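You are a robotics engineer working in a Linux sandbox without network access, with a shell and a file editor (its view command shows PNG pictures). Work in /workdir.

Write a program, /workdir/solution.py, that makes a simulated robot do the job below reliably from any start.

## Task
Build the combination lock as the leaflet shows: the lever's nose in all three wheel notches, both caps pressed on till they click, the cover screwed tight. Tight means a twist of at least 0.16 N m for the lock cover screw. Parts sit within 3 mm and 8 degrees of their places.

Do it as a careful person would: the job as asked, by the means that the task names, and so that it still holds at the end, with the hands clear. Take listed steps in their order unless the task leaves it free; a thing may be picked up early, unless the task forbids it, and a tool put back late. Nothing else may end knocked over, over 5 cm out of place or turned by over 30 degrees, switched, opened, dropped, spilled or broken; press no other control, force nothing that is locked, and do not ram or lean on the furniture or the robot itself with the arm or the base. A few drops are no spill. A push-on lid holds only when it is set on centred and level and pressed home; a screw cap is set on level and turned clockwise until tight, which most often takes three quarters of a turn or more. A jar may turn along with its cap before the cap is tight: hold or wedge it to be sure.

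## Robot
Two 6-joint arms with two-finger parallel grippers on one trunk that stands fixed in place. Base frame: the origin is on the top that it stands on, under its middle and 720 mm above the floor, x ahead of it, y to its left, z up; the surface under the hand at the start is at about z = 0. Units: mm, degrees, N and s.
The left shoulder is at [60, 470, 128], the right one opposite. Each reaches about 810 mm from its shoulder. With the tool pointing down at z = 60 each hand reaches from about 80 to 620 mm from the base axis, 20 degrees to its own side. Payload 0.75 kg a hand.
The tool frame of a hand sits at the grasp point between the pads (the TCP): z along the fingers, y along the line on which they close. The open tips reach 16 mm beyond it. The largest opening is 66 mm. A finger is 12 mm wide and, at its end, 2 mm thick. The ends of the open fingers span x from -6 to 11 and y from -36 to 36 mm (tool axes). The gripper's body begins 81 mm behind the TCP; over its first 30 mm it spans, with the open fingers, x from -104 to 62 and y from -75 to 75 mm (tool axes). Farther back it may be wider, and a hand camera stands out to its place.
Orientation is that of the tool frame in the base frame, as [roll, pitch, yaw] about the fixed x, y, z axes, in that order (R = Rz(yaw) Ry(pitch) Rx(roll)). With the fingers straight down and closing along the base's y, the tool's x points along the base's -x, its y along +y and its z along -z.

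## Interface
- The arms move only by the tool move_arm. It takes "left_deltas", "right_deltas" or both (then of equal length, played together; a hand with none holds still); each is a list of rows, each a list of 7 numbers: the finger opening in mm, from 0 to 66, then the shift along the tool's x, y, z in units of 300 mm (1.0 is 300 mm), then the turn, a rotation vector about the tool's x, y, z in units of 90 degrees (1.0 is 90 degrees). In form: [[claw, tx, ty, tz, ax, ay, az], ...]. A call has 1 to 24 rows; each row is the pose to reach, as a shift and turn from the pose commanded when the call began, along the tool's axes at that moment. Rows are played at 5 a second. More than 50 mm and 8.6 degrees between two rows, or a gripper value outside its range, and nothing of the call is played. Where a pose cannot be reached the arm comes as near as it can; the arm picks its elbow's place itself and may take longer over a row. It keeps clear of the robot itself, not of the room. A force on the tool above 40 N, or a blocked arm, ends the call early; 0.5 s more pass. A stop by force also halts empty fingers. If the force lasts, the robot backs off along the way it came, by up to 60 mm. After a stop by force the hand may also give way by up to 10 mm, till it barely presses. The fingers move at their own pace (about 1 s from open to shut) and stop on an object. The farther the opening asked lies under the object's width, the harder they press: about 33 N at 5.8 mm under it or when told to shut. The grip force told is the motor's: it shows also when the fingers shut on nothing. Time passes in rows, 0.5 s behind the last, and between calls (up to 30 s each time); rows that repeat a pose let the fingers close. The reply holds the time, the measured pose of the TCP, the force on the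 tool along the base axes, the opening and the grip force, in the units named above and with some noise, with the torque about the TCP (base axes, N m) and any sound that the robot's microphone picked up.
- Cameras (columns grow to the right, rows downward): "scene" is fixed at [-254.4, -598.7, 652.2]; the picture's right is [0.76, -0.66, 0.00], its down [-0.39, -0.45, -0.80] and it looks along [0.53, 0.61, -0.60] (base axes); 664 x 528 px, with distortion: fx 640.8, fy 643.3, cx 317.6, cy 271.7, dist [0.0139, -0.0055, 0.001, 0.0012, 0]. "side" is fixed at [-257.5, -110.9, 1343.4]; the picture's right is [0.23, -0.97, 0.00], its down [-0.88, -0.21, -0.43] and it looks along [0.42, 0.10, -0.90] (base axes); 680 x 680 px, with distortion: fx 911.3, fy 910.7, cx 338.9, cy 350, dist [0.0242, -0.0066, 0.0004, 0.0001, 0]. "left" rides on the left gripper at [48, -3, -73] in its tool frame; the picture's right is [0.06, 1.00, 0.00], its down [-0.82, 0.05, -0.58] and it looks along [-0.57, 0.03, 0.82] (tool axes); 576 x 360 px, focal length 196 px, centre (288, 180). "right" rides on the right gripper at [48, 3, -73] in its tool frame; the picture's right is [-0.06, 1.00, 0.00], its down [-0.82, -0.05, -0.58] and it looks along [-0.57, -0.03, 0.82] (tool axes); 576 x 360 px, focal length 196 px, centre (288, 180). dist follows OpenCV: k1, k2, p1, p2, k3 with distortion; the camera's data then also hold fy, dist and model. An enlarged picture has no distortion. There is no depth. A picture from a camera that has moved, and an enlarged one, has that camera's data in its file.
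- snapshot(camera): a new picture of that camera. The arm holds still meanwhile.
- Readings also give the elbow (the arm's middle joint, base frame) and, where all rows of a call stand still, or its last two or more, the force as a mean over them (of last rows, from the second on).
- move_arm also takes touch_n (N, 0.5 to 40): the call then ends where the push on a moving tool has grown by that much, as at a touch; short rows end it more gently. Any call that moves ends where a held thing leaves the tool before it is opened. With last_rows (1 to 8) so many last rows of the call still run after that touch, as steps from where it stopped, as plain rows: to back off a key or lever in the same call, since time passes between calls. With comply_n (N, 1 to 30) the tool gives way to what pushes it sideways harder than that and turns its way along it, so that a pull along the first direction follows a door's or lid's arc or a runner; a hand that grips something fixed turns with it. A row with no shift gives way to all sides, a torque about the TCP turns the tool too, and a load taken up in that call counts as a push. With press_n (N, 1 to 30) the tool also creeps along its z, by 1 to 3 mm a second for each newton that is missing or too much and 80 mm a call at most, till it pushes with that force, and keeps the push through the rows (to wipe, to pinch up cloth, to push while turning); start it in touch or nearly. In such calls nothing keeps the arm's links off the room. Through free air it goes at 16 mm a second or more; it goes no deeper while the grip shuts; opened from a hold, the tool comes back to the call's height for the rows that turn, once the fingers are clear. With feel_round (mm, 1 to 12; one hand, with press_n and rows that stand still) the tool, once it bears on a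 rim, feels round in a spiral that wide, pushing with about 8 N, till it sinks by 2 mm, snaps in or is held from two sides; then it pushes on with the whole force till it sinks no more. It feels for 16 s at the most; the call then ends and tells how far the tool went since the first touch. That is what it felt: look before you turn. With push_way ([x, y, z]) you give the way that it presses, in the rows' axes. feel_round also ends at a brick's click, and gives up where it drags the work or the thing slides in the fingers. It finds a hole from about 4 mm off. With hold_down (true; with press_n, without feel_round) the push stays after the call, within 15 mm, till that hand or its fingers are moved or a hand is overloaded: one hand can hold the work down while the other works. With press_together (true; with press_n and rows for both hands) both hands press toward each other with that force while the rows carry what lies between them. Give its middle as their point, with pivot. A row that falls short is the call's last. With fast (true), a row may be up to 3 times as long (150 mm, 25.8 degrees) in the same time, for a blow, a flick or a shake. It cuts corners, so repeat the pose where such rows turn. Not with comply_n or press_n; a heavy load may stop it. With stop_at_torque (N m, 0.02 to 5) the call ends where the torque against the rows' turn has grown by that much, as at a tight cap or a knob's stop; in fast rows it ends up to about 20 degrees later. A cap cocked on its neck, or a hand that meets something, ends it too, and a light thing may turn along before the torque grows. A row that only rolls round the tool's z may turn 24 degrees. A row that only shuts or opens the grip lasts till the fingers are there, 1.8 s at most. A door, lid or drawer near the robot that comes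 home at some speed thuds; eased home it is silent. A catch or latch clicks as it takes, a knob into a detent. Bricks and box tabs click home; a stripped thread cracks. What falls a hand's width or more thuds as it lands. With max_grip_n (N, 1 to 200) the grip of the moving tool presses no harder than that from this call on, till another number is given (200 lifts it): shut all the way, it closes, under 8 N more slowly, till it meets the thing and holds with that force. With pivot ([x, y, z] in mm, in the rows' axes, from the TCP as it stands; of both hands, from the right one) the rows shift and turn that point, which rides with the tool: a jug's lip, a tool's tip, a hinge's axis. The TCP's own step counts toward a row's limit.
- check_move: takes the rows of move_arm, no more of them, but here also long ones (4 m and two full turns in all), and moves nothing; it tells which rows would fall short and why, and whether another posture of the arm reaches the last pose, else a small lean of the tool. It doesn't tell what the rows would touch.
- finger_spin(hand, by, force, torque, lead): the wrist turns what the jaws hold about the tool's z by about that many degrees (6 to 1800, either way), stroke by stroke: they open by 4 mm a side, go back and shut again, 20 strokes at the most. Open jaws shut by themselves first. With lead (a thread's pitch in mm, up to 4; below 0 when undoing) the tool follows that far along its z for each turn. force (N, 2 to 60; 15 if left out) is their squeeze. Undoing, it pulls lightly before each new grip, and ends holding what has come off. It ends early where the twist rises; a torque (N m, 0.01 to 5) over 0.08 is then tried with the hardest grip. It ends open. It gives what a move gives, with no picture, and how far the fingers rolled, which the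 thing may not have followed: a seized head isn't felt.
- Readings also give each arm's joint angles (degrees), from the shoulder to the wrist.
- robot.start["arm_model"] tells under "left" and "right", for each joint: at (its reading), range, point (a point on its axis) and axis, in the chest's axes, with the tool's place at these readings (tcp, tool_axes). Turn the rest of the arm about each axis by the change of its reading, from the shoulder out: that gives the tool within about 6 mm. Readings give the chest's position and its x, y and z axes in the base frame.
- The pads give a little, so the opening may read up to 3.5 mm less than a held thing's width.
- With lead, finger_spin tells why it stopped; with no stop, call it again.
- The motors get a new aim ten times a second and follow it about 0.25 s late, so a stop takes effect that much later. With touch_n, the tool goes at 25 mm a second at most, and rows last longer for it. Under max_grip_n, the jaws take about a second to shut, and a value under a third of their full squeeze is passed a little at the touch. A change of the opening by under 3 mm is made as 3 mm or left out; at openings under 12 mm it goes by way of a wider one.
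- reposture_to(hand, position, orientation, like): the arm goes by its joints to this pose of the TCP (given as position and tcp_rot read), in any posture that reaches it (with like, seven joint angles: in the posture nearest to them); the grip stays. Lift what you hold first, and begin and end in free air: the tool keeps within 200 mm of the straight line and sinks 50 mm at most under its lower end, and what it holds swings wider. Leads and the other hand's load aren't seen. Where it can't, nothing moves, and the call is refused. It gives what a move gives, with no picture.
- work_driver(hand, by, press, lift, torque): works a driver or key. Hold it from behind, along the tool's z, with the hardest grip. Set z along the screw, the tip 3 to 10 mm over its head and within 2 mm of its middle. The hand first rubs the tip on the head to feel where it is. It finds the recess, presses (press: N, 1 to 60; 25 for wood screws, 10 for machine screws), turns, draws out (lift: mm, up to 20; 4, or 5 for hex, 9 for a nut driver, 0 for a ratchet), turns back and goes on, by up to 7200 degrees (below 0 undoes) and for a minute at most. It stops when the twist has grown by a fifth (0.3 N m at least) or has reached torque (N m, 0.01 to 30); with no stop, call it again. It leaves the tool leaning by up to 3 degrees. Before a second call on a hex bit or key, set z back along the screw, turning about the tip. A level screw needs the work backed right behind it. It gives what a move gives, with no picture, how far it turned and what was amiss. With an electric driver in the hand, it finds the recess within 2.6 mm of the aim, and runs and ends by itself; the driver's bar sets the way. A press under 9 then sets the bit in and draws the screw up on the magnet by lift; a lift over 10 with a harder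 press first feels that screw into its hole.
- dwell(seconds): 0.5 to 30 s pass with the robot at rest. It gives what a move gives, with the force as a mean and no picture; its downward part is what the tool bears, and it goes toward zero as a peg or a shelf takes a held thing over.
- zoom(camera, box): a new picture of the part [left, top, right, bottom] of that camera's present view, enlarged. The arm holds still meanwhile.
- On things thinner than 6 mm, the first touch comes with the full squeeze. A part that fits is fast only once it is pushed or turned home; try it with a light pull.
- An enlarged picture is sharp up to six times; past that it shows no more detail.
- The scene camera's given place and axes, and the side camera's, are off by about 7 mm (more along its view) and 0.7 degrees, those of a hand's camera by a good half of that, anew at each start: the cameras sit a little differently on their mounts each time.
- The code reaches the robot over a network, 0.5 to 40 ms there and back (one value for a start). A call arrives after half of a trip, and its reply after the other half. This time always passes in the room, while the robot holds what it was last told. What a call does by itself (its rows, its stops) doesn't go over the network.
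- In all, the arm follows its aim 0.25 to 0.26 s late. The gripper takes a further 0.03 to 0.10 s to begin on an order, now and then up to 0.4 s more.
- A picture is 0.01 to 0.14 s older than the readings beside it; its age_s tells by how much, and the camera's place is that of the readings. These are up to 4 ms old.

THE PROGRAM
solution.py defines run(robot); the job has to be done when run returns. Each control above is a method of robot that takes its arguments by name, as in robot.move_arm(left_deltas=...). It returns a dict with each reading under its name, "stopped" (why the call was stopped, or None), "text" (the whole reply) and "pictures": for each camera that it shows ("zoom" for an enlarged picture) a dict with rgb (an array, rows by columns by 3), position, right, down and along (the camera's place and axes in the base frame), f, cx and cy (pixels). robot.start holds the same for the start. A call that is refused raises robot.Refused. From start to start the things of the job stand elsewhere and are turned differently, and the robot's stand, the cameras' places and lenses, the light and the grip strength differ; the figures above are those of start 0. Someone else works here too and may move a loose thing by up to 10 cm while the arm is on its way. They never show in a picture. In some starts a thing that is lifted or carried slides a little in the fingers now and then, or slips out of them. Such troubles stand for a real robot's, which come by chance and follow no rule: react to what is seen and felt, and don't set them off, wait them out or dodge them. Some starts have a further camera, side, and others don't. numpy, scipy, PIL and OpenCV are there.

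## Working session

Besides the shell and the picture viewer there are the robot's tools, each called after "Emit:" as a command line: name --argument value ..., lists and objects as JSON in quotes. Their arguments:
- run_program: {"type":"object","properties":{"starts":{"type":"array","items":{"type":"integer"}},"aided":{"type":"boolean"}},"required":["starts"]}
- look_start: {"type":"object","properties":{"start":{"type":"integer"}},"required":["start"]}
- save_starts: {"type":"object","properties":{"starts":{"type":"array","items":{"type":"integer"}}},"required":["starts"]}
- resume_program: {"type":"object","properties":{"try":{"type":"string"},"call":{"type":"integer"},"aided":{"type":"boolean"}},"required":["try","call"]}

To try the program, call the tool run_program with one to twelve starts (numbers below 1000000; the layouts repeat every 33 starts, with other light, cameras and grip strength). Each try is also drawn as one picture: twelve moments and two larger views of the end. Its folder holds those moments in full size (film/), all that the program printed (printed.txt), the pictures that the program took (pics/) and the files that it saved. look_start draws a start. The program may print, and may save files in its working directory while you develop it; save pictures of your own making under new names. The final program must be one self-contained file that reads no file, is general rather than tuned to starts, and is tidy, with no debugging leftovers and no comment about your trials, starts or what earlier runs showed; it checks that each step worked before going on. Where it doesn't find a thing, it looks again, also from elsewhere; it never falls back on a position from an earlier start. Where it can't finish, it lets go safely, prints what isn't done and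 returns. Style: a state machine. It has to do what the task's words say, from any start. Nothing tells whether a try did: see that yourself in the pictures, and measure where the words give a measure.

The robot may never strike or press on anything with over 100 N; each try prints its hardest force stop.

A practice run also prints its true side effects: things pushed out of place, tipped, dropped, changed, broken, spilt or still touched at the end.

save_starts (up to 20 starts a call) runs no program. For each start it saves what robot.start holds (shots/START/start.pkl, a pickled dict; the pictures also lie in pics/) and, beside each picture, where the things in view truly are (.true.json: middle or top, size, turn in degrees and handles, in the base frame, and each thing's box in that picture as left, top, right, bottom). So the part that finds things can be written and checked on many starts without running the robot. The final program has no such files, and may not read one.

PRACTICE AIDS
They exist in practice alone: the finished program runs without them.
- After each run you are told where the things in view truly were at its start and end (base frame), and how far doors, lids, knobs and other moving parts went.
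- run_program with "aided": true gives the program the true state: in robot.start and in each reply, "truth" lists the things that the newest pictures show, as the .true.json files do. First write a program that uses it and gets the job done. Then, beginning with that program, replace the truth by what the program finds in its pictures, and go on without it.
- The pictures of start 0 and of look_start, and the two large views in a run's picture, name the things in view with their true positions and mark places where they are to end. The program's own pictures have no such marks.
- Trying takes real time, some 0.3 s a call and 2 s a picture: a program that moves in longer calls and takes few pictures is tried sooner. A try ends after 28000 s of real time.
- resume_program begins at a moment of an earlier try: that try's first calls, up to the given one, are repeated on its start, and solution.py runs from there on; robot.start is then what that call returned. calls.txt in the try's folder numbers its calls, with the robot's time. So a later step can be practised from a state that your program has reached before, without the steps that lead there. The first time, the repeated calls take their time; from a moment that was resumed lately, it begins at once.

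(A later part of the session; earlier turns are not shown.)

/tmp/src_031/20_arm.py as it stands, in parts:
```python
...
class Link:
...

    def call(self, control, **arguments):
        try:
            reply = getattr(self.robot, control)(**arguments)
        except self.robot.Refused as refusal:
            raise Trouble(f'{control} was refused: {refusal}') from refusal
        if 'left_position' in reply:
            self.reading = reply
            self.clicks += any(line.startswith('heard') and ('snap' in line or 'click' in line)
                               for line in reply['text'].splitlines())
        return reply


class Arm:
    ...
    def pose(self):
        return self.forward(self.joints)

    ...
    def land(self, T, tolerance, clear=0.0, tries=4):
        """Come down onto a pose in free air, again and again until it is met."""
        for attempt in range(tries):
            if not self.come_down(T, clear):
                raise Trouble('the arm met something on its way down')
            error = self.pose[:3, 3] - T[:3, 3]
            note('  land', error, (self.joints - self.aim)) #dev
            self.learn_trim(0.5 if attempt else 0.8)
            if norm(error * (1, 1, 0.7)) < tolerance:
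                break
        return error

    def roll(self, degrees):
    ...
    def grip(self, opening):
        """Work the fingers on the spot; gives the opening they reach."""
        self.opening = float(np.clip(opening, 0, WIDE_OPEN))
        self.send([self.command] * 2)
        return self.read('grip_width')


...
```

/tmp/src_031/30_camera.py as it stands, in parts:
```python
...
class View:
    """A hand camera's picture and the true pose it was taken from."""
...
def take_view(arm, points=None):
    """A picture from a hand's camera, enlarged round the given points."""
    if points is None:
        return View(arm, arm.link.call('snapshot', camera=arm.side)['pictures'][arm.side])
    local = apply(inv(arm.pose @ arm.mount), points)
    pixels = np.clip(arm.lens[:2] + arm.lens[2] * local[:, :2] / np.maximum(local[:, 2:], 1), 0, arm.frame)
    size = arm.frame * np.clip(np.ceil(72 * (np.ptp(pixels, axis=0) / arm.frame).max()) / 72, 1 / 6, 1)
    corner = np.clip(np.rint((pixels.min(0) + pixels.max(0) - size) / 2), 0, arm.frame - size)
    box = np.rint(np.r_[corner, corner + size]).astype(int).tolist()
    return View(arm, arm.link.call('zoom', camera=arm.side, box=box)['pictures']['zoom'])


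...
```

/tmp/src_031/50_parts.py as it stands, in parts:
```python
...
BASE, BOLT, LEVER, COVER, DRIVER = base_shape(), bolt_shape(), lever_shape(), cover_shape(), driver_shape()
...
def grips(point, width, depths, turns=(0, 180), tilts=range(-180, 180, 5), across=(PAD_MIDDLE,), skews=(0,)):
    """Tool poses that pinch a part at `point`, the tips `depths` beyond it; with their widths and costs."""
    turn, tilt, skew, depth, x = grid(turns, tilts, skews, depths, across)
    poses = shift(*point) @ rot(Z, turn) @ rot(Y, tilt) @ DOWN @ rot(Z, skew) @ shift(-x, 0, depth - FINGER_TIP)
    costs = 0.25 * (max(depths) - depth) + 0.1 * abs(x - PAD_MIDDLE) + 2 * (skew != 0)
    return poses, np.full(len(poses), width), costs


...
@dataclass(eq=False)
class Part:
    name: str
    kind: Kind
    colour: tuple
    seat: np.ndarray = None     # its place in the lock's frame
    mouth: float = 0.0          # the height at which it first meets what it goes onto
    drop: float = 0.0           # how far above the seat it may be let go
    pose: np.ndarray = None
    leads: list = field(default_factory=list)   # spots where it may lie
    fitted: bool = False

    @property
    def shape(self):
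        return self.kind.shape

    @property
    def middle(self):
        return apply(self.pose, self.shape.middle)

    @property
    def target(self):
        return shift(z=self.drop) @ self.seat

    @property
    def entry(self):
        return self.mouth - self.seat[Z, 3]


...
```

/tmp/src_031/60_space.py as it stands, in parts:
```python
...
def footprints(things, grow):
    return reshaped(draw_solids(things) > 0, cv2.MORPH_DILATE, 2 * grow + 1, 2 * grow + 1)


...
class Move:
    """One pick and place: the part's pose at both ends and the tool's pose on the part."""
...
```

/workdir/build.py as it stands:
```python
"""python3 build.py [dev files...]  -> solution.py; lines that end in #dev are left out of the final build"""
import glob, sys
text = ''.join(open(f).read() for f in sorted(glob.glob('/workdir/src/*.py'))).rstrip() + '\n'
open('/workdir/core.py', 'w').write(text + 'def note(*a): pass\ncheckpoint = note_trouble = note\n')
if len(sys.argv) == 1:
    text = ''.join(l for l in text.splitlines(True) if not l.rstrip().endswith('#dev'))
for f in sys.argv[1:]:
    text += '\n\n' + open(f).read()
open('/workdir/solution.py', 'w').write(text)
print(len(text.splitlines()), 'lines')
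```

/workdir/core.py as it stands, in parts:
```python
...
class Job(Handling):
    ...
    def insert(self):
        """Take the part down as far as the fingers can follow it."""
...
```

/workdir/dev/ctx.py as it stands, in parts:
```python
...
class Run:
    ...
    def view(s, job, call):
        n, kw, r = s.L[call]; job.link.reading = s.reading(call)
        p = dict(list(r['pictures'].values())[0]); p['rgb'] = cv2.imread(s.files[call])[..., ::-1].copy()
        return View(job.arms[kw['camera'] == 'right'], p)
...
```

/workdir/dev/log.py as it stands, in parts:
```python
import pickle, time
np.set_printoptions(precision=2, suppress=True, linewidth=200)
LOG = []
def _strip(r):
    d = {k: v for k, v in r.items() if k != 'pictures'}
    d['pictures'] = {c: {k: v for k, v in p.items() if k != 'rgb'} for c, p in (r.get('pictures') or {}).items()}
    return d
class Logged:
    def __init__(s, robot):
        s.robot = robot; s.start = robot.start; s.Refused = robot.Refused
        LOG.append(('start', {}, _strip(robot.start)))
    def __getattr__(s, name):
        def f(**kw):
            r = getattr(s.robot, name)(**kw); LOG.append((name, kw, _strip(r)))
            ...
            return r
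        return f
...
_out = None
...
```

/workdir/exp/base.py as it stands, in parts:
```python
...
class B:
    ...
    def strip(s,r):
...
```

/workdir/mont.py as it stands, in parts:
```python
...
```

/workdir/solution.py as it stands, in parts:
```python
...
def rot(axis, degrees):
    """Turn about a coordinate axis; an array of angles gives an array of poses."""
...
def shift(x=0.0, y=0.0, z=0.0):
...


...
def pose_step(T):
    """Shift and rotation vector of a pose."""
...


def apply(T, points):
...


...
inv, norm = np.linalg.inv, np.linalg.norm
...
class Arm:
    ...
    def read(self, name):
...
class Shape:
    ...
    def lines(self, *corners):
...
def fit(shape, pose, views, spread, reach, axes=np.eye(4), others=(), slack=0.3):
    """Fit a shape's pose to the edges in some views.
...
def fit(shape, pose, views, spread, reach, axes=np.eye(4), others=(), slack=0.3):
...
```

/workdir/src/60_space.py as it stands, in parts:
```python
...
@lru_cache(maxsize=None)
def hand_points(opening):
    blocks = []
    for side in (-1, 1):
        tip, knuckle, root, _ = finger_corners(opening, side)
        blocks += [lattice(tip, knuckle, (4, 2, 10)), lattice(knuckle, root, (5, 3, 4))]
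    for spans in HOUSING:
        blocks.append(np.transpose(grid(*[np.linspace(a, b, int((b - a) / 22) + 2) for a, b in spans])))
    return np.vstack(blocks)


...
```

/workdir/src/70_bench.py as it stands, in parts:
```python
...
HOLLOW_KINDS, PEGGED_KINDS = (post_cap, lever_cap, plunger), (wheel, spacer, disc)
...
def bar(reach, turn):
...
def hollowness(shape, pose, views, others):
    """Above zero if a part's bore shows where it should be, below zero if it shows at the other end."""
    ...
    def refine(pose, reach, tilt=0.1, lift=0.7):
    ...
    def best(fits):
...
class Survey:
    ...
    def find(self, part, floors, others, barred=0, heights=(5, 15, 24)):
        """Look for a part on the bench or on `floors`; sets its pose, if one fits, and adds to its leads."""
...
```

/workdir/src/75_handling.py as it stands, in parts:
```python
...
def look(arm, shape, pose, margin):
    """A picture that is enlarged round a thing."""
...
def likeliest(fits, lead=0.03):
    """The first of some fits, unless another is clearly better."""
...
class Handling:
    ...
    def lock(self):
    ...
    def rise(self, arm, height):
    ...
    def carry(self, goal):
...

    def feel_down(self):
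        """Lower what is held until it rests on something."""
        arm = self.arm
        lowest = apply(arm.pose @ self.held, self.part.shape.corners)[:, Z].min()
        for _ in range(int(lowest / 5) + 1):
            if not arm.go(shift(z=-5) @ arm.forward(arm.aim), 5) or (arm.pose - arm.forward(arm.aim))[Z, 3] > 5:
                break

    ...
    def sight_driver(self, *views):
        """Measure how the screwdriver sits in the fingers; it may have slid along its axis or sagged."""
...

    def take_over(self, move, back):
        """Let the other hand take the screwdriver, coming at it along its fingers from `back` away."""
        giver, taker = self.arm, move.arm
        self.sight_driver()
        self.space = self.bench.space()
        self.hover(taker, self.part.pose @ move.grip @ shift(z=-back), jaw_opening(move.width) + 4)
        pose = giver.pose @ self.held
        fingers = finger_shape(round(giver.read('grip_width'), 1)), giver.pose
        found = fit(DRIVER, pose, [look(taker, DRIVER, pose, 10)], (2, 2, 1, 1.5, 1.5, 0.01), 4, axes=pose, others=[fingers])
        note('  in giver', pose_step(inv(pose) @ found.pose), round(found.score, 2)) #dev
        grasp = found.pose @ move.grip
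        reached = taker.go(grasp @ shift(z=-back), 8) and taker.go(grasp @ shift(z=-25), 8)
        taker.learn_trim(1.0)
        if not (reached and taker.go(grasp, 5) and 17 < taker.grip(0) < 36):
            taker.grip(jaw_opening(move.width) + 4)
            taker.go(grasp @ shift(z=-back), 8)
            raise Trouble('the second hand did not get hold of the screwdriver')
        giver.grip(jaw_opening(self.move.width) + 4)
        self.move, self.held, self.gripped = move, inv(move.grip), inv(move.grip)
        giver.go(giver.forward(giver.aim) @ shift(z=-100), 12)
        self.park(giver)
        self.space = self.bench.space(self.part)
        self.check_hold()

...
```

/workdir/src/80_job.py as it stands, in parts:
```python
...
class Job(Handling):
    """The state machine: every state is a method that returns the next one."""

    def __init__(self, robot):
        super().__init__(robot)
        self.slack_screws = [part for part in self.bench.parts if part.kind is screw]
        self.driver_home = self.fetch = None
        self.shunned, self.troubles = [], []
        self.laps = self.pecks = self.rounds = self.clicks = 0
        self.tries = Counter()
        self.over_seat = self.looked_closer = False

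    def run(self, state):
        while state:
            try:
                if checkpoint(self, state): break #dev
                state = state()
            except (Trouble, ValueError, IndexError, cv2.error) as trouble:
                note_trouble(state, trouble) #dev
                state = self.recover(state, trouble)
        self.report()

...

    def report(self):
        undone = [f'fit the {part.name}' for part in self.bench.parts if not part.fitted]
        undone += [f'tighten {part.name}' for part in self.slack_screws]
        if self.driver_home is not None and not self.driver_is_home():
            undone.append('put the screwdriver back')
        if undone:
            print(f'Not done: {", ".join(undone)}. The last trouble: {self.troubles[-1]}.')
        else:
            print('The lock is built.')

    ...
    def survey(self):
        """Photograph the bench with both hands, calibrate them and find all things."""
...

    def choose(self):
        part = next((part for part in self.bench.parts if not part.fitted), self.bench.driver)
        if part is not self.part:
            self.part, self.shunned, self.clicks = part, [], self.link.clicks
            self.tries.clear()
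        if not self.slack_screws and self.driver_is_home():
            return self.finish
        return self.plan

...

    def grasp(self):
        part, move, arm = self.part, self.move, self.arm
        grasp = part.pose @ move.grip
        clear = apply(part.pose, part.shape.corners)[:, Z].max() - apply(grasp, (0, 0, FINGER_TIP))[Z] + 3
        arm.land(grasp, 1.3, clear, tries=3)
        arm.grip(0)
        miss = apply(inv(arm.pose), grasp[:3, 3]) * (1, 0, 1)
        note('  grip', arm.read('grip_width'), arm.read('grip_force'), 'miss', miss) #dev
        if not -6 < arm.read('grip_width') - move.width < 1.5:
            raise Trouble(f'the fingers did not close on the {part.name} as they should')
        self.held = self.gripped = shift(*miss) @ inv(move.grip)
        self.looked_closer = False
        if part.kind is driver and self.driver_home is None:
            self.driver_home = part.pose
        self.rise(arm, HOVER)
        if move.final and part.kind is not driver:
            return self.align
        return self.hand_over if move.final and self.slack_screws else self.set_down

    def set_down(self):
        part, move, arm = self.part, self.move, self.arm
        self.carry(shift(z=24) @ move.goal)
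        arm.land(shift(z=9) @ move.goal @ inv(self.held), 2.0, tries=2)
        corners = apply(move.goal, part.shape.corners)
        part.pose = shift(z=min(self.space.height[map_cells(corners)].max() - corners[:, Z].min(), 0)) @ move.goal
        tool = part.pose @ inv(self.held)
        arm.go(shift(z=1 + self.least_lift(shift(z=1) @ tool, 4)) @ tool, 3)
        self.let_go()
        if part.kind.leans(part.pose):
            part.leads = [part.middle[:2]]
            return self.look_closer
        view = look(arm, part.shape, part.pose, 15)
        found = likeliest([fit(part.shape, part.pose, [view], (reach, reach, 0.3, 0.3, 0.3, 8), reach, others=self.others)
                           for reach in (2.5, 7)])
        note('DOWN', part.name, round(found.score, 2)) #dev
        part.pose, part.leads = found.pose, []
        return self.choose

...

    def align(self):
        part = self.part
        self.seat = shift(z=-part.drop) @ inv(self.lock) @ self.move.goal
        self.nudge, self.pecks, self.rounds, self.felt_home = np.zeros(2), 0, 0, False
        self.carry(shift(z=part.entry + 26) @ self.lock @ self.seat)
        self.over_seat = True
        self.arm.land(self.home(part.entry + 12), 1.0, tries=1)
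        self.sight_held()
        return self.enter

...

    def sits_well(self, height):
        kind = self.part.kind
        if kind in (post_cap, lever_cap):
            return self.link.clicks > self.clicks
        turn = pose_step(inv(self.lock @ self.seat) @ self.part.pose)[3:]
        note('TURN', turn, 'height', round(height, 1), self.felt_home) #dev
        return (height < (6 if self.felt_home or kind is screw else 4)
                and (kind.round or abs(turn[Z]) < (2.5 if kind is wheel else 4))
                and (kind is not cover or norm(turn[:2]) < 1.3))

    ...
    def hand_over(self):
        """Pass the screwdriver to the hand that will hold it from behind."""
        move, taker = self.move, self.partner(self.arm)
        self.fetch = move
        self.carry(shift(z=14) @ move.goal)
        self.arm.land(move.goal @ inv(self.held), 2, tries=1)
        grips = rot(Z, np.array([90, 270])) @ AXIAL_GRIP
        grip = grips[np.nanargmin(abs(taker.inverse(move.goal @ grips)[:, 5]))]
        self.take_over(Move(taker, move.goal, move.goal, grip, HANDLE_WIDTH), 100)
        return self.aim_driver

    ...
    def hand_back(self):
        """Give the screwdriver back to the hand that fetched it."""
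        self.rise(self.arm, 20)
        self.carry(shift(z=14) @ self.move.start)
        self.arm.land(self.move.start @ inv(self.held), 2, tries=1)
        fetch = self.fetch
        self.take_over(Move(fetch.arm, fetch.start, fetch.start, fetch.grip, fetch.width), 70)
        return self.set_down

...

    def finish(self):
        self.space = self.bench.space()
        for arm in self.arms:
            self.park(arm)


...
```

```bash
cd /workdir; python3 build.py; cat > dev/lint.py <<'EOF'
import ast, re, collections
src = open('/workdir/solution.py').read(); tree = ast.parse(src)
defs = collections.Counter(); uses = collections.Counter()
for n in ast.walk(tree):
    if isinstance(n, (ast.FunctionDef, ast.ClassDef)): defs[n.name] += 1
    elif isinstance(n, ast.Name): (defs if isinstance(n.ctx, ast.Store) else uses)[n.id] += 1
    elif isinstance(n, ast.Attribute): (defs if isinstance(n.ctx, ast.Store) else uses)[n.attr] += 1
    elif isinstance(n, ast.alias): defs[n.asname or n.name] += 1
    elif isinstance(n, ast.arg): defs[n.arg] += 1
print('unused', [k for k in defs if not uses[k]])
for f in ast.walk(tree):
    if isinstance(f, ast.FunctionDef):
        st = {n.id for n in ast.walk(f) if isinstance(n, ast.Name) and isinstance(n.ctx, ast.Store)} | {a.arg for a in f.args.args}
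        ld = {n.id for n in ast.walk(f) if isinstance(n, ast.Name) and isinstance(n.ctx, ast.Load)}
        if st - ld - {'_', 'self'}: print('unused local', f.name, st - ld - {'_', 'self'})
for i, l in enumerate(src.splitlines(), 1):
    if len(l) > 120: print(i, len(l), l.strip()[:150])
print('undocumented', [f.name for f in ast.walk(tree) if isinstance(f, (ast.FunctionDef, ast.ClassDef)) and not ast.get_docstring(f) and f.end_lineno - f.lineno > 5 and f.name != '__init__'])
print('dev words', re.findall(r'note\(|#dev|checkpoint|open\(', src))
EOF
python3 dev/lint.py; grep -n "take_view(\|\.land(\|\.width\b" solution.py | cut -c1-140 | head -50
```

```text
2220 lines
unused ['_']
457 128 now = np.concatenate([np.r_[arm.offset, pose_step(shift(*-arm.shoulder) @ arm.stand), pose_step(inv(mount) @ arm.mount)]
834 121 grips((0, 0, 1), 11.5, (3, 2), (0,), (*range(-106, -40, 15), *range(46, 110, 15)), skews=(-25, 25)),
1152 121 LEANS = [rot(Z, way) @ rot(Y, lean) @ rot(Z, -way) for lean, step in ((18, 60), (36, 36)) for way in range(0, 360, step)]
1339 126 leaning = best(refine(refine(pose, 3.5, 12, 4).pose, 2.0, 8, 3) for pose in [found.pose] * bool(found.score) + starts)
1344 129 if found.score and kind in HOLLOW_KINDS and abs(found.pose[Z, Z]) > 0.9 and hollowness(shape, found.pose, views, others) < 0:
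1411 123 around = np.min([cv2.morphologyEx(unlike, cv2.MORPH_CLOSE, bar(reach, turn)) for turn in range(0, 180, 30)], 0)
1414 124 inner, outer = (cv2.boxFilter(plain, -1, (size, size), normalize=False) for size in (2 * reach + 1, 2 * reach + 21))
1528 126 survey.find(part, self.floors + self.others(), self.others(), survey.leaflet + footprints(twins, 3), (28, 45, 90))
1746 125 found = fit(DRIVER, pose, [look(taker, DRIVER, pose, 10)], (2, 2, 1, 1.5, 1.5, 0.01), 4, axes=pose, others=[fingers])
1979 122 found = likeliest([fit(part.shape, part.pose, [view], (reach, reach, 0.3, 0.3, 0.3, 8), reach, others=self.others)
2190 136 self.rise(self.arm, max(self.part.mouth + 8 - apply(self.arm.pose @ self.held, self.part.shape.corners)[:, Z].min(), 0))
undocumented ['finger_shape', 'base_shape', 'Part', 'hand_points', 'call', 'run', 'report', 'choose', 'grasp', 'set_down', 'align', 'sits_well']
dev words []
304:        self.width = self.gap = arm.read('grip_width')
343:def take_view(arm, points=None):
1115:    cost = cost[rows] + space.hand_cost(move.arm, tools[rows], np.full(len(rows), jaw_opening(move.width)))
1558:    return take_view(arm, (apply(pose, shape.corners)[:, None] + margin * STAR).reshape(-1, 3))
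1602:            path = self.space.route(arm, T, np.vstack([hand_points(self.move.width), load]), LOW_WAYS)
1614:        arm.land(T, 1.0, tries=1)
1634:        self.arm.grip(jaw_opening(self.move.width))
1651:        free = np.isfinite(self.space.crowding(shift(z=lifts - 0.8) @ T, hand_points(jaw_opening(self.move.width))))
1672:        view.gap = self.move.width + 2
1730:            view.gap = self.move.width + 2
1743:        self.hover(taker, self.part.pose @ move.grip @ shift(z=-back), jaw_opening(move.width) + 4)
1751:            taker.grip(jaw_opening(move.width) + 4)
1754:        giver.grip(jaw_opening(self.move.width) + 4)
1904:        self.hover(self.arm, shift(z=HOVER) @ self.move.goal @ self.move.grip, jaw_opening(self.move.width))
1912:        self.hover(self.arm, shift(z=HOVER) @ part.pose @ move.grip, jaw_opening(move.width))
1942:            views.append(take_view(arm, point + (part.shape.radius + 25) * STAR))
1952:        arm.land(grasp, 1.3, clear, tries=3)
1955:        if not -6 < arm.read('grip_width') - move.width < 1.5:
1969:        arm.land(shift(z=9) @ move.goal @ inv(self.held), 2.0, tries=2)
1992:        self.arm.land(self.home(part.entry + 12), 1.0, tries=1)
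1999:        self.arm.land(self.home(part.entry + 3), 0.8)
2070:        arm.land(self.lock @ self.part.seat @ tool, 0.7, clear=12)
2121:        self.arm.land(move.goal @ inv(self.held), 2, tries=1)
2133:        arm.land(shift(z=10) @ pose @ inv(self.held), 1.0, tries=1)
2134:        view = take_view(arm, head + 22 * STAR)
2145:        arm.land(shift(z=5) @ pose @ inv(self.held), 0.8)
2175:        self.arm.land(self.move.start @ inv(self.held), 2, tries=1)
2177:        self.take_over(Move(fetch.arm, fetch.start, fetch.start, fetch.grip, fetch.width), 70)
2187:            if self.move.width == HANDLE_WIDTH:
```

```bash
cd /workdir; cat > /tmp/d7.py <<'EOF'
import sys; sys.path.insert(0,'/workdir')
from dev.ctx import *
R = Run('032_start61')
for i in list(range(773,780))+list(range(787,803)):
    n, kw, r = R.L[i]
    if 'left_position' in r: print(i, n, [k for k in kw], r['right_position'], r['right_grip_width'], r['right_wrist_force'], '|', r['left_grip_width'], r['stopped'])
EOF
./py -W ignore /tmp/d7.py; python3 mont.py /tmp/m.png 3 420 runs/032_start61/ov{239,240,246,247,248,250}.jpg
```

```text
774 move_arm ['right_deltas'] [306.5, -60.5, 264.2] 40.9 [-5.1, -5.4, -3.9] | 25.4 None
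775 move_arm ['right_deltas'] [309.2, -29.9, 231.7] 40.9 [-4.9, -6.3, -1.8] | 25.4 None
776 move_arm ['right_deltas'] [317.0, -19.2, 220.5] 40.9 [-3.7, -14.7, 5.2] | 25.2 None
777 move_arm ['right_deltas'] [306.7, -13.2, 220.5] 0.0 [-5.4, -10.8, 4.6] | 25.2 None
778 move_arm ['right_deltas'] [317.8, -18.2, 219.8] 40.5 [-3.0, -12.3, 4.4] | 25.2 None
779 move_arm ['right_deltas'] [304.5, -60.2, 258.4] 40.5 [5.5, 5.6, 0.9] | 25.2 None
788 move_arm ['right_deltas'] [302.1, -69.0, 254.6] 40.5 [-1.7, -2.2, 0.0] | 25.2 None
789 move_arm ['right_deltas'] [304.2, -36.1, 224.7] 40.5 [-4.4, -5.2, -1.1] | 25.2 None
790 move_arm ['right_deltas'] [303.2, -21.2, 207.8] 40.7 [-4.5, -7.6, -1.0] | 25.2 None
791 move_arm ['right_deltas'] [301.8, -19.1, 207.6] 25.2 [-5.4, -8.1, -0.4] | 25.4 None
792 move_arm ['left_deltas'] [301.0, -18.2, 207.1] 23.3 [-4.5, -6.4, -0.8] | 46.2 None
793 move_arm ['left_deltas'] [299.5, -17.0, 207.4] 23.1 [-4.1, -4.7, 0.0] | 46.4 None
794 move_arm ['left_deltas'] [300.0, -16.9, 207.5] 23.1 [-4.0, -3.9, 0.7] | 46.4 None
795 move_arm ['right_deltas'] [162.6, -30.2, 119.1] 23.1 [-3.2, -8.1, 0.3] | 46.4 None
796 move_arm ['right_deltas'] [133.1, -48.2, 42.9] 23.1 [-0.4, 1.0, 2.9] | 46.4 None
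797 move_arm ['right_deltas'] [132.5, -48.3, 28.4] 23.1 [0.3, 1.0, 2.3] | 46.4 None
798 move_arm ['right_deltas'] [132.4, -50.2, 30.3] 23.1 [0.7, 0.3, 1.6] | 46.4 None
799 move_arm ['right_deltas'] [132.6, -50.2, 21.9] 23.1 [-0.3, 0.4, 4.6] | 46.4 None
800 move_arm ['right_deltas'] [132.7, -50.2, 21.7] 37.2 [0.6, -0.8, 2.9] | 46.4 None
801 move_arm ['right_deltas'] [132.1, -50.4, 64.6] 37.2 [0.3, 1.4, -4.3] | 46.4 None
```

View /tmp/m.png

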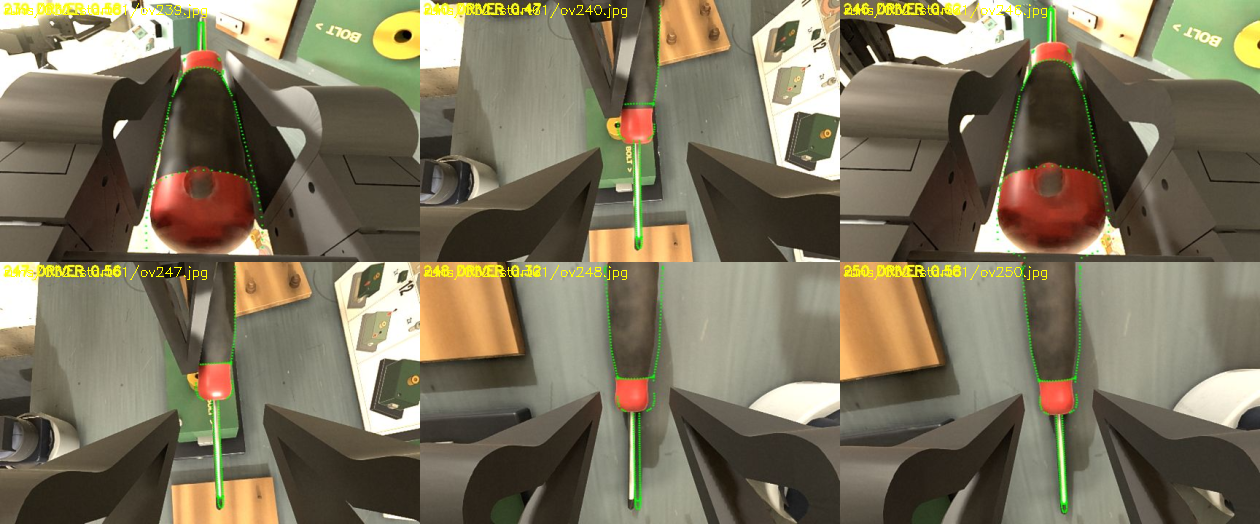

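```bash
cd /workdir; cat > /tmp/e4.py <<'EOF'
import sys; sys.path.insert(0,'/workdir')
from dev.ed import sub
sub('src/20_arm.py',
("""            if norm(error * (1, 1, 0.7)) < tolerance:
                break
        return error
""", """            if norm(error * (1, 1, 0.7)) < tolerance:
                break
"""),
("""    def call(self, control, **arguments):
""", """    def call(self, control, **arguments):
        \"\"\"Use a control, and count the clicks that are heard.\"\"\"
"""))
sub('src/30_camera.py',
("        self.width = self.gap = arm.read('grip_width')", "        self.gap = arm.read('grip_width')"),
("def take_view(arm, points=None):", "def take_view(arm, points):"),
("""    if points is None:
        return View(arm, arm.link.call('snapshot', camera=arm.side)['pictures'][arm.side])
""", ""),
("""        now = np.concatenate([np.r_[arm.offset, pose_step(shift(*-arm.shoulder) @ arm.stand), pose_step(inv(mount) @ arm.mount)]
                              for arm, mount in zip(arms, mounts)] + [pose_step(view.correction) for view in views])
""", """        now = [np.r_[arm.offset, pose_step(shift(*-arm.shoulder) @ arm.stand), pose_step(inv(mount) @ arm.mount)]
               for arm, mount in zip(arms, mounts)]
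        now = np.concatenate(now + [pose_step(view.correction) for view in views])
"""))
sub('src/50_parts.py',
("""                     grips((0, 0, 1), 11.5, (3, 2), (0,), (*range(-106, -40, 15), *range(46, 110, 15)), skews=(-25, 25)),
""", """                     grips((0, 0, 1), 11.5, (3, 2), (0,), np.r_[-106:-40:15, 46:110:15], skews=(-25, 25)),
"""),
("""class Part:
""", """class Part:
    \"\"\"One thing on the bench, and what is known of it.\"\"\"
"""))
sub('src/60_space.py',
("""def hand_points(opening):
""", """def hand_points(opening):
    \"\"\"Points that fill the fingers and the gripper's body, in the tool's frame.\"\"\"
"""))
sub('src/70_bench.py',
("""LEANS = [rot(Z, way) @ rot(Y, lean) @ rot(Z, -way) for lean, step in ((18, 60), (36, 36)) for way in range(0, 360, step)]
""", """LEANS = [rot(Z, way) @ rot(Y, lean) @ rot(Z, -way)
         for lean, step in ((18, 60), (36, 36)) for way in range(0, 360, step)]
"""),
("""        leaning = best(refine(refine(pose, 3.5, 12, 4).pose, 2.0, 8, 3) for pose in [found.pose] * bool(found.score) + starts)
""", """        if found.score:
            starts.insert(0, found.pose)
        leaning = best(refine(refine(pose, 3.5, 12, 4).pose, 2.0, 8, 3) for pose in starts)
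"""),
("""    if found.score and kind in HOLLOW_KINDS and abs(found.pose[Z, Z]) > 0.9 and hollowness(shape, found.pose, views, others) < 0:
""", """    on_end = found.score and kind in HOLLOW_KINDS and abs(found.pose[Z, Z]) > 0.9
    if on_end and hollowness(shape, found.pose, views, others) < 0:
"""),
("""            around = np.min([cv2.morphologyEx(unlike, cv2.MORPH_CLOSE, bar(reach, turn)) for turn in range(0, 180, 30)], 0)
            response = np.maximum(response, 1 - unlike / around)
""", """            around = [cv2.morphologyEx(unlike, cv2.MORPH_CLOSE, bar(reach, turn)) for turn in range(0, 180, 30)]
            response = np.maximum(response, 1 - unlike / np.min(around, 0))
"""),
("""        inner, outer = (cv2.boxFilter(plain, -1, (size, size), normalize=False) for size in (2 * reach + 1, 2 * reach + 21))
        response = response * ((outer - inner) / ((2 * reach + 21) ** 2 - (2 * reach + 1) ** 2)) ** 2
""", """        narrow, wide = 2 * reach + 1, 2 * reach + 21
        inner, outer = (cv2.boxFilter(plain, -1, (size, size), normalize=False) for size in (narrow, wide))
        response = response * ((outer - inner) / (wide ** 2 - narrow ** 2)) ** 2
"""),
("""            survey.find(part, self.floors + self.others(), self.others(), survey.leaflet + footprints(twins, 3), (28, 45, 90))
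""", """            barred = survey.leaflet + footprints(twins, 3)
            survey.find(part, self.floors + self.others(), self.others(), barred, (28, 45, 90))
"""))
sub('src/75_handling.py',
("""    def take_over(self, move, back):
        \"\"\"Let the other hand take the screwdriver, coming at it along its fingers from `back` away.\"\"\"
        giver, taker = self.arm, move.arm
        self.sight_driver()
""", """    def present(self, pose):
        \"\"\"Hold the screwdriver out for the other hand.\"\"\"
        self.carry(shift(z=14) @ pose)
        self.arm.land(pose @ inv(self.held), 2, tries=1)
        self.sight_driver()

    def take_over(self, move, back):
        \"\"\"Let the other hand take the screwdriver, coming at it along its fingers from `back` away.\"\"\"
        giver, taker = self.arm, move.arm
"""),
("""        found = fit(DRIVER, pose, [look(taker, DRIVER, pose, 10)], (2, 2, 1, 1.5, 1.5, 0.01), 4, axes=pose, others=[fingers])
""", """        view = look(taker, DRIVER, pose, 10)
        found = fit(DRIVER, pose, [view], (2, 2, 1, 1.5, 1.5, 0.01), 4, axes=pose, others=[fingers])
"""))
sub('src/80_job.py',
("""    \"\"\"The state machine: every state is a method that returns the next one.\"\"\"
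""", """    \"\"\"The state machine: every state is a method that returns the next one.

    To begin:       survey, choose
    To pick up:     plan, (look_closer), (preview), approach, grasp, (set_down and choose again)
    To fit a part:  align, enter, (peck), insert or press or push_in and run_down, inspect, choose
    To tighten:     hand_over, aim_driver, engage, tighten, hand_back, set_down, choose, finish
    After trouble:  (put_back), clear, survey
    \"\"\"
"""),
("            except (Trouble, ValueError, IndexError, cv2.error) as trouble:\n", "            except Exception as trouble:    # whatever went wrong, the hands have to back out safely\n"),
("""    def report(self):
""", """    def report(self):
        \"\"\"Print what is not done, if anything.\"\"\"
"""),
("""    def choose(self):
""", """    def choose(self):
        \"\"\"Take the next part of the leaflet, and the screwdriver after the last.\"\"\"
"""),
("""    def grasp(self):
""", """    def grasp(self):
        \"\"\"Shut the fingers on the part, check their opening and lift it.\"\"\"
"""),
("""    def set_down(self):
""", """    def set_down(self):
        \"\"\"Lay the part on the bench and see how it has come to lie.\"\"\"
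"""),
("""        found = likeliest([fit(part.shape, part.pose, [view], (reach, reach, 0.3, 0.3, 0.3, 8), reach, others=self.others)
                           for reach in (2.5, 7)])
""", """        found = likeliest([fit(part.shape, part.pose, [view], (reach, reach, 0.3, 0.3, 0.3, 8), reach,
                               others=self.others) for reach in (2.5, 7)])
"""),
("""    def align(self):
""", """    def align(self):
        \"\"\"Carry the part over its seat and measure both from there.\"\"\"
"""),
("""    def sits_well(self, height):
""", """    def sits_well(self, height):
        \"\"\"A cap must have clicked; other parts must be down on their seats and turned the right way.\"\"\"
"""),
("""        self.carry(shift(z=14) @ move.goal)
        self.arm.land(move.goal @ inv(self.held), 2, tries=1)
""", """        self.present(move.goal)
"""),
("""        self.carry(shift(z=14) @ self.move.start)
        self.arm.land(self.move.start @ inv(self.held), 2, tries=1)
        fetch = self.fetch
        self.take_over(Move(fetch.arm, fetch.start, fetch.start, fetch.grip, fetch.width), 70)
""", """        self.present(self.move.start)
        slid = np.clip((self.gripped - self.held)[Z, 3], 0, 6)  # the fingers of the two hands must not meet
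        fetch = self.fetch
        self.take_over(Move(fetch.arm, fetch.start, fetch.start, shift(z=-slid) @ fetch.grip, fetch.width), 70)
"""),
("""                self.rise(self.arm, max(self.part.mouth + 8 - apply(self.arm.pose @ self.held, self.part.shape.corners)[:, Z].min(), 0))
""", """                self.rise(self.arm, max(self.part.mouth + 8 - self.underside(), 0))
"""),
("""    def finish(self):
""", """    def finish(self):
        \"\"\"Take both hands clear of the lock.\"\"\"
"""))
sub('src/75_handling.py',
("""    def feel_down(self):
        \"\"\"Lower what is held until it rests on something.\"\"\"
        arm = self.arm
        lowest = apply(arm.pose @ self.held, self.part.shape.corners)[:, Z].min()
        for _ in range(int(lowest / 5) + 1):
""", """    def underside(self):
        return apply(self.arm.pose @ self.held, self.part.shape.corners)[:, Z].min()

    def feel_down(self):
        \"\"\"Lower what is held until it rests on something.\"\"\"
        arm = self.arm
        for _ in range(int(self.underside() / 5) + 1):
"""))
EOF
python3 /tmp/e4.py; python3 build.py; python3 dev/lint.py; grep -n "view\.width" solution.py; cat > /tmp/d8.py <<'EOF'
import sys; sys.path.insert(0,'/workdir')
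from dev.ctx import *
for run in ('032_start61','032_start45','032_start46'):
    R = Run(run); n = [k for k,l in R.lines('== hand_back')][0]
    job = R.job(n); print(run, job.gripped[:3,3].round(1), job.held[:3,3].round(1), job.fetch.grip[:3,3].round(1), job.fetch.grip[:3,2].round(2))
EOF
./py -W ignore /tmp/d8.py
```

```text
2248 lines
unused ['_']
undocumented ['finger_shape', 'base_shape', 'run']
dev words []
032_start61 [  1.  -0. 141.] [ -2.4  -0.8 139.3] [  5.8   0.  107. ] [-0.97  0.    0.24]
032_start45 [  1.  -0. 141.] [  3.8   0.9 130.6] [  5.8   0.  107. ] [-0.97  0.    0.24]
032_start46 [  1.  -0. 141.] [  0.3   5.7 140.9] [  5.8   0.  107. ] [-0.97  0.    0.24]
```

```bash
cd /workdir; python3 build.py dev/log.py dev/h.py; cp -r src /tmp/src_033
```

```text
2357 lines
```

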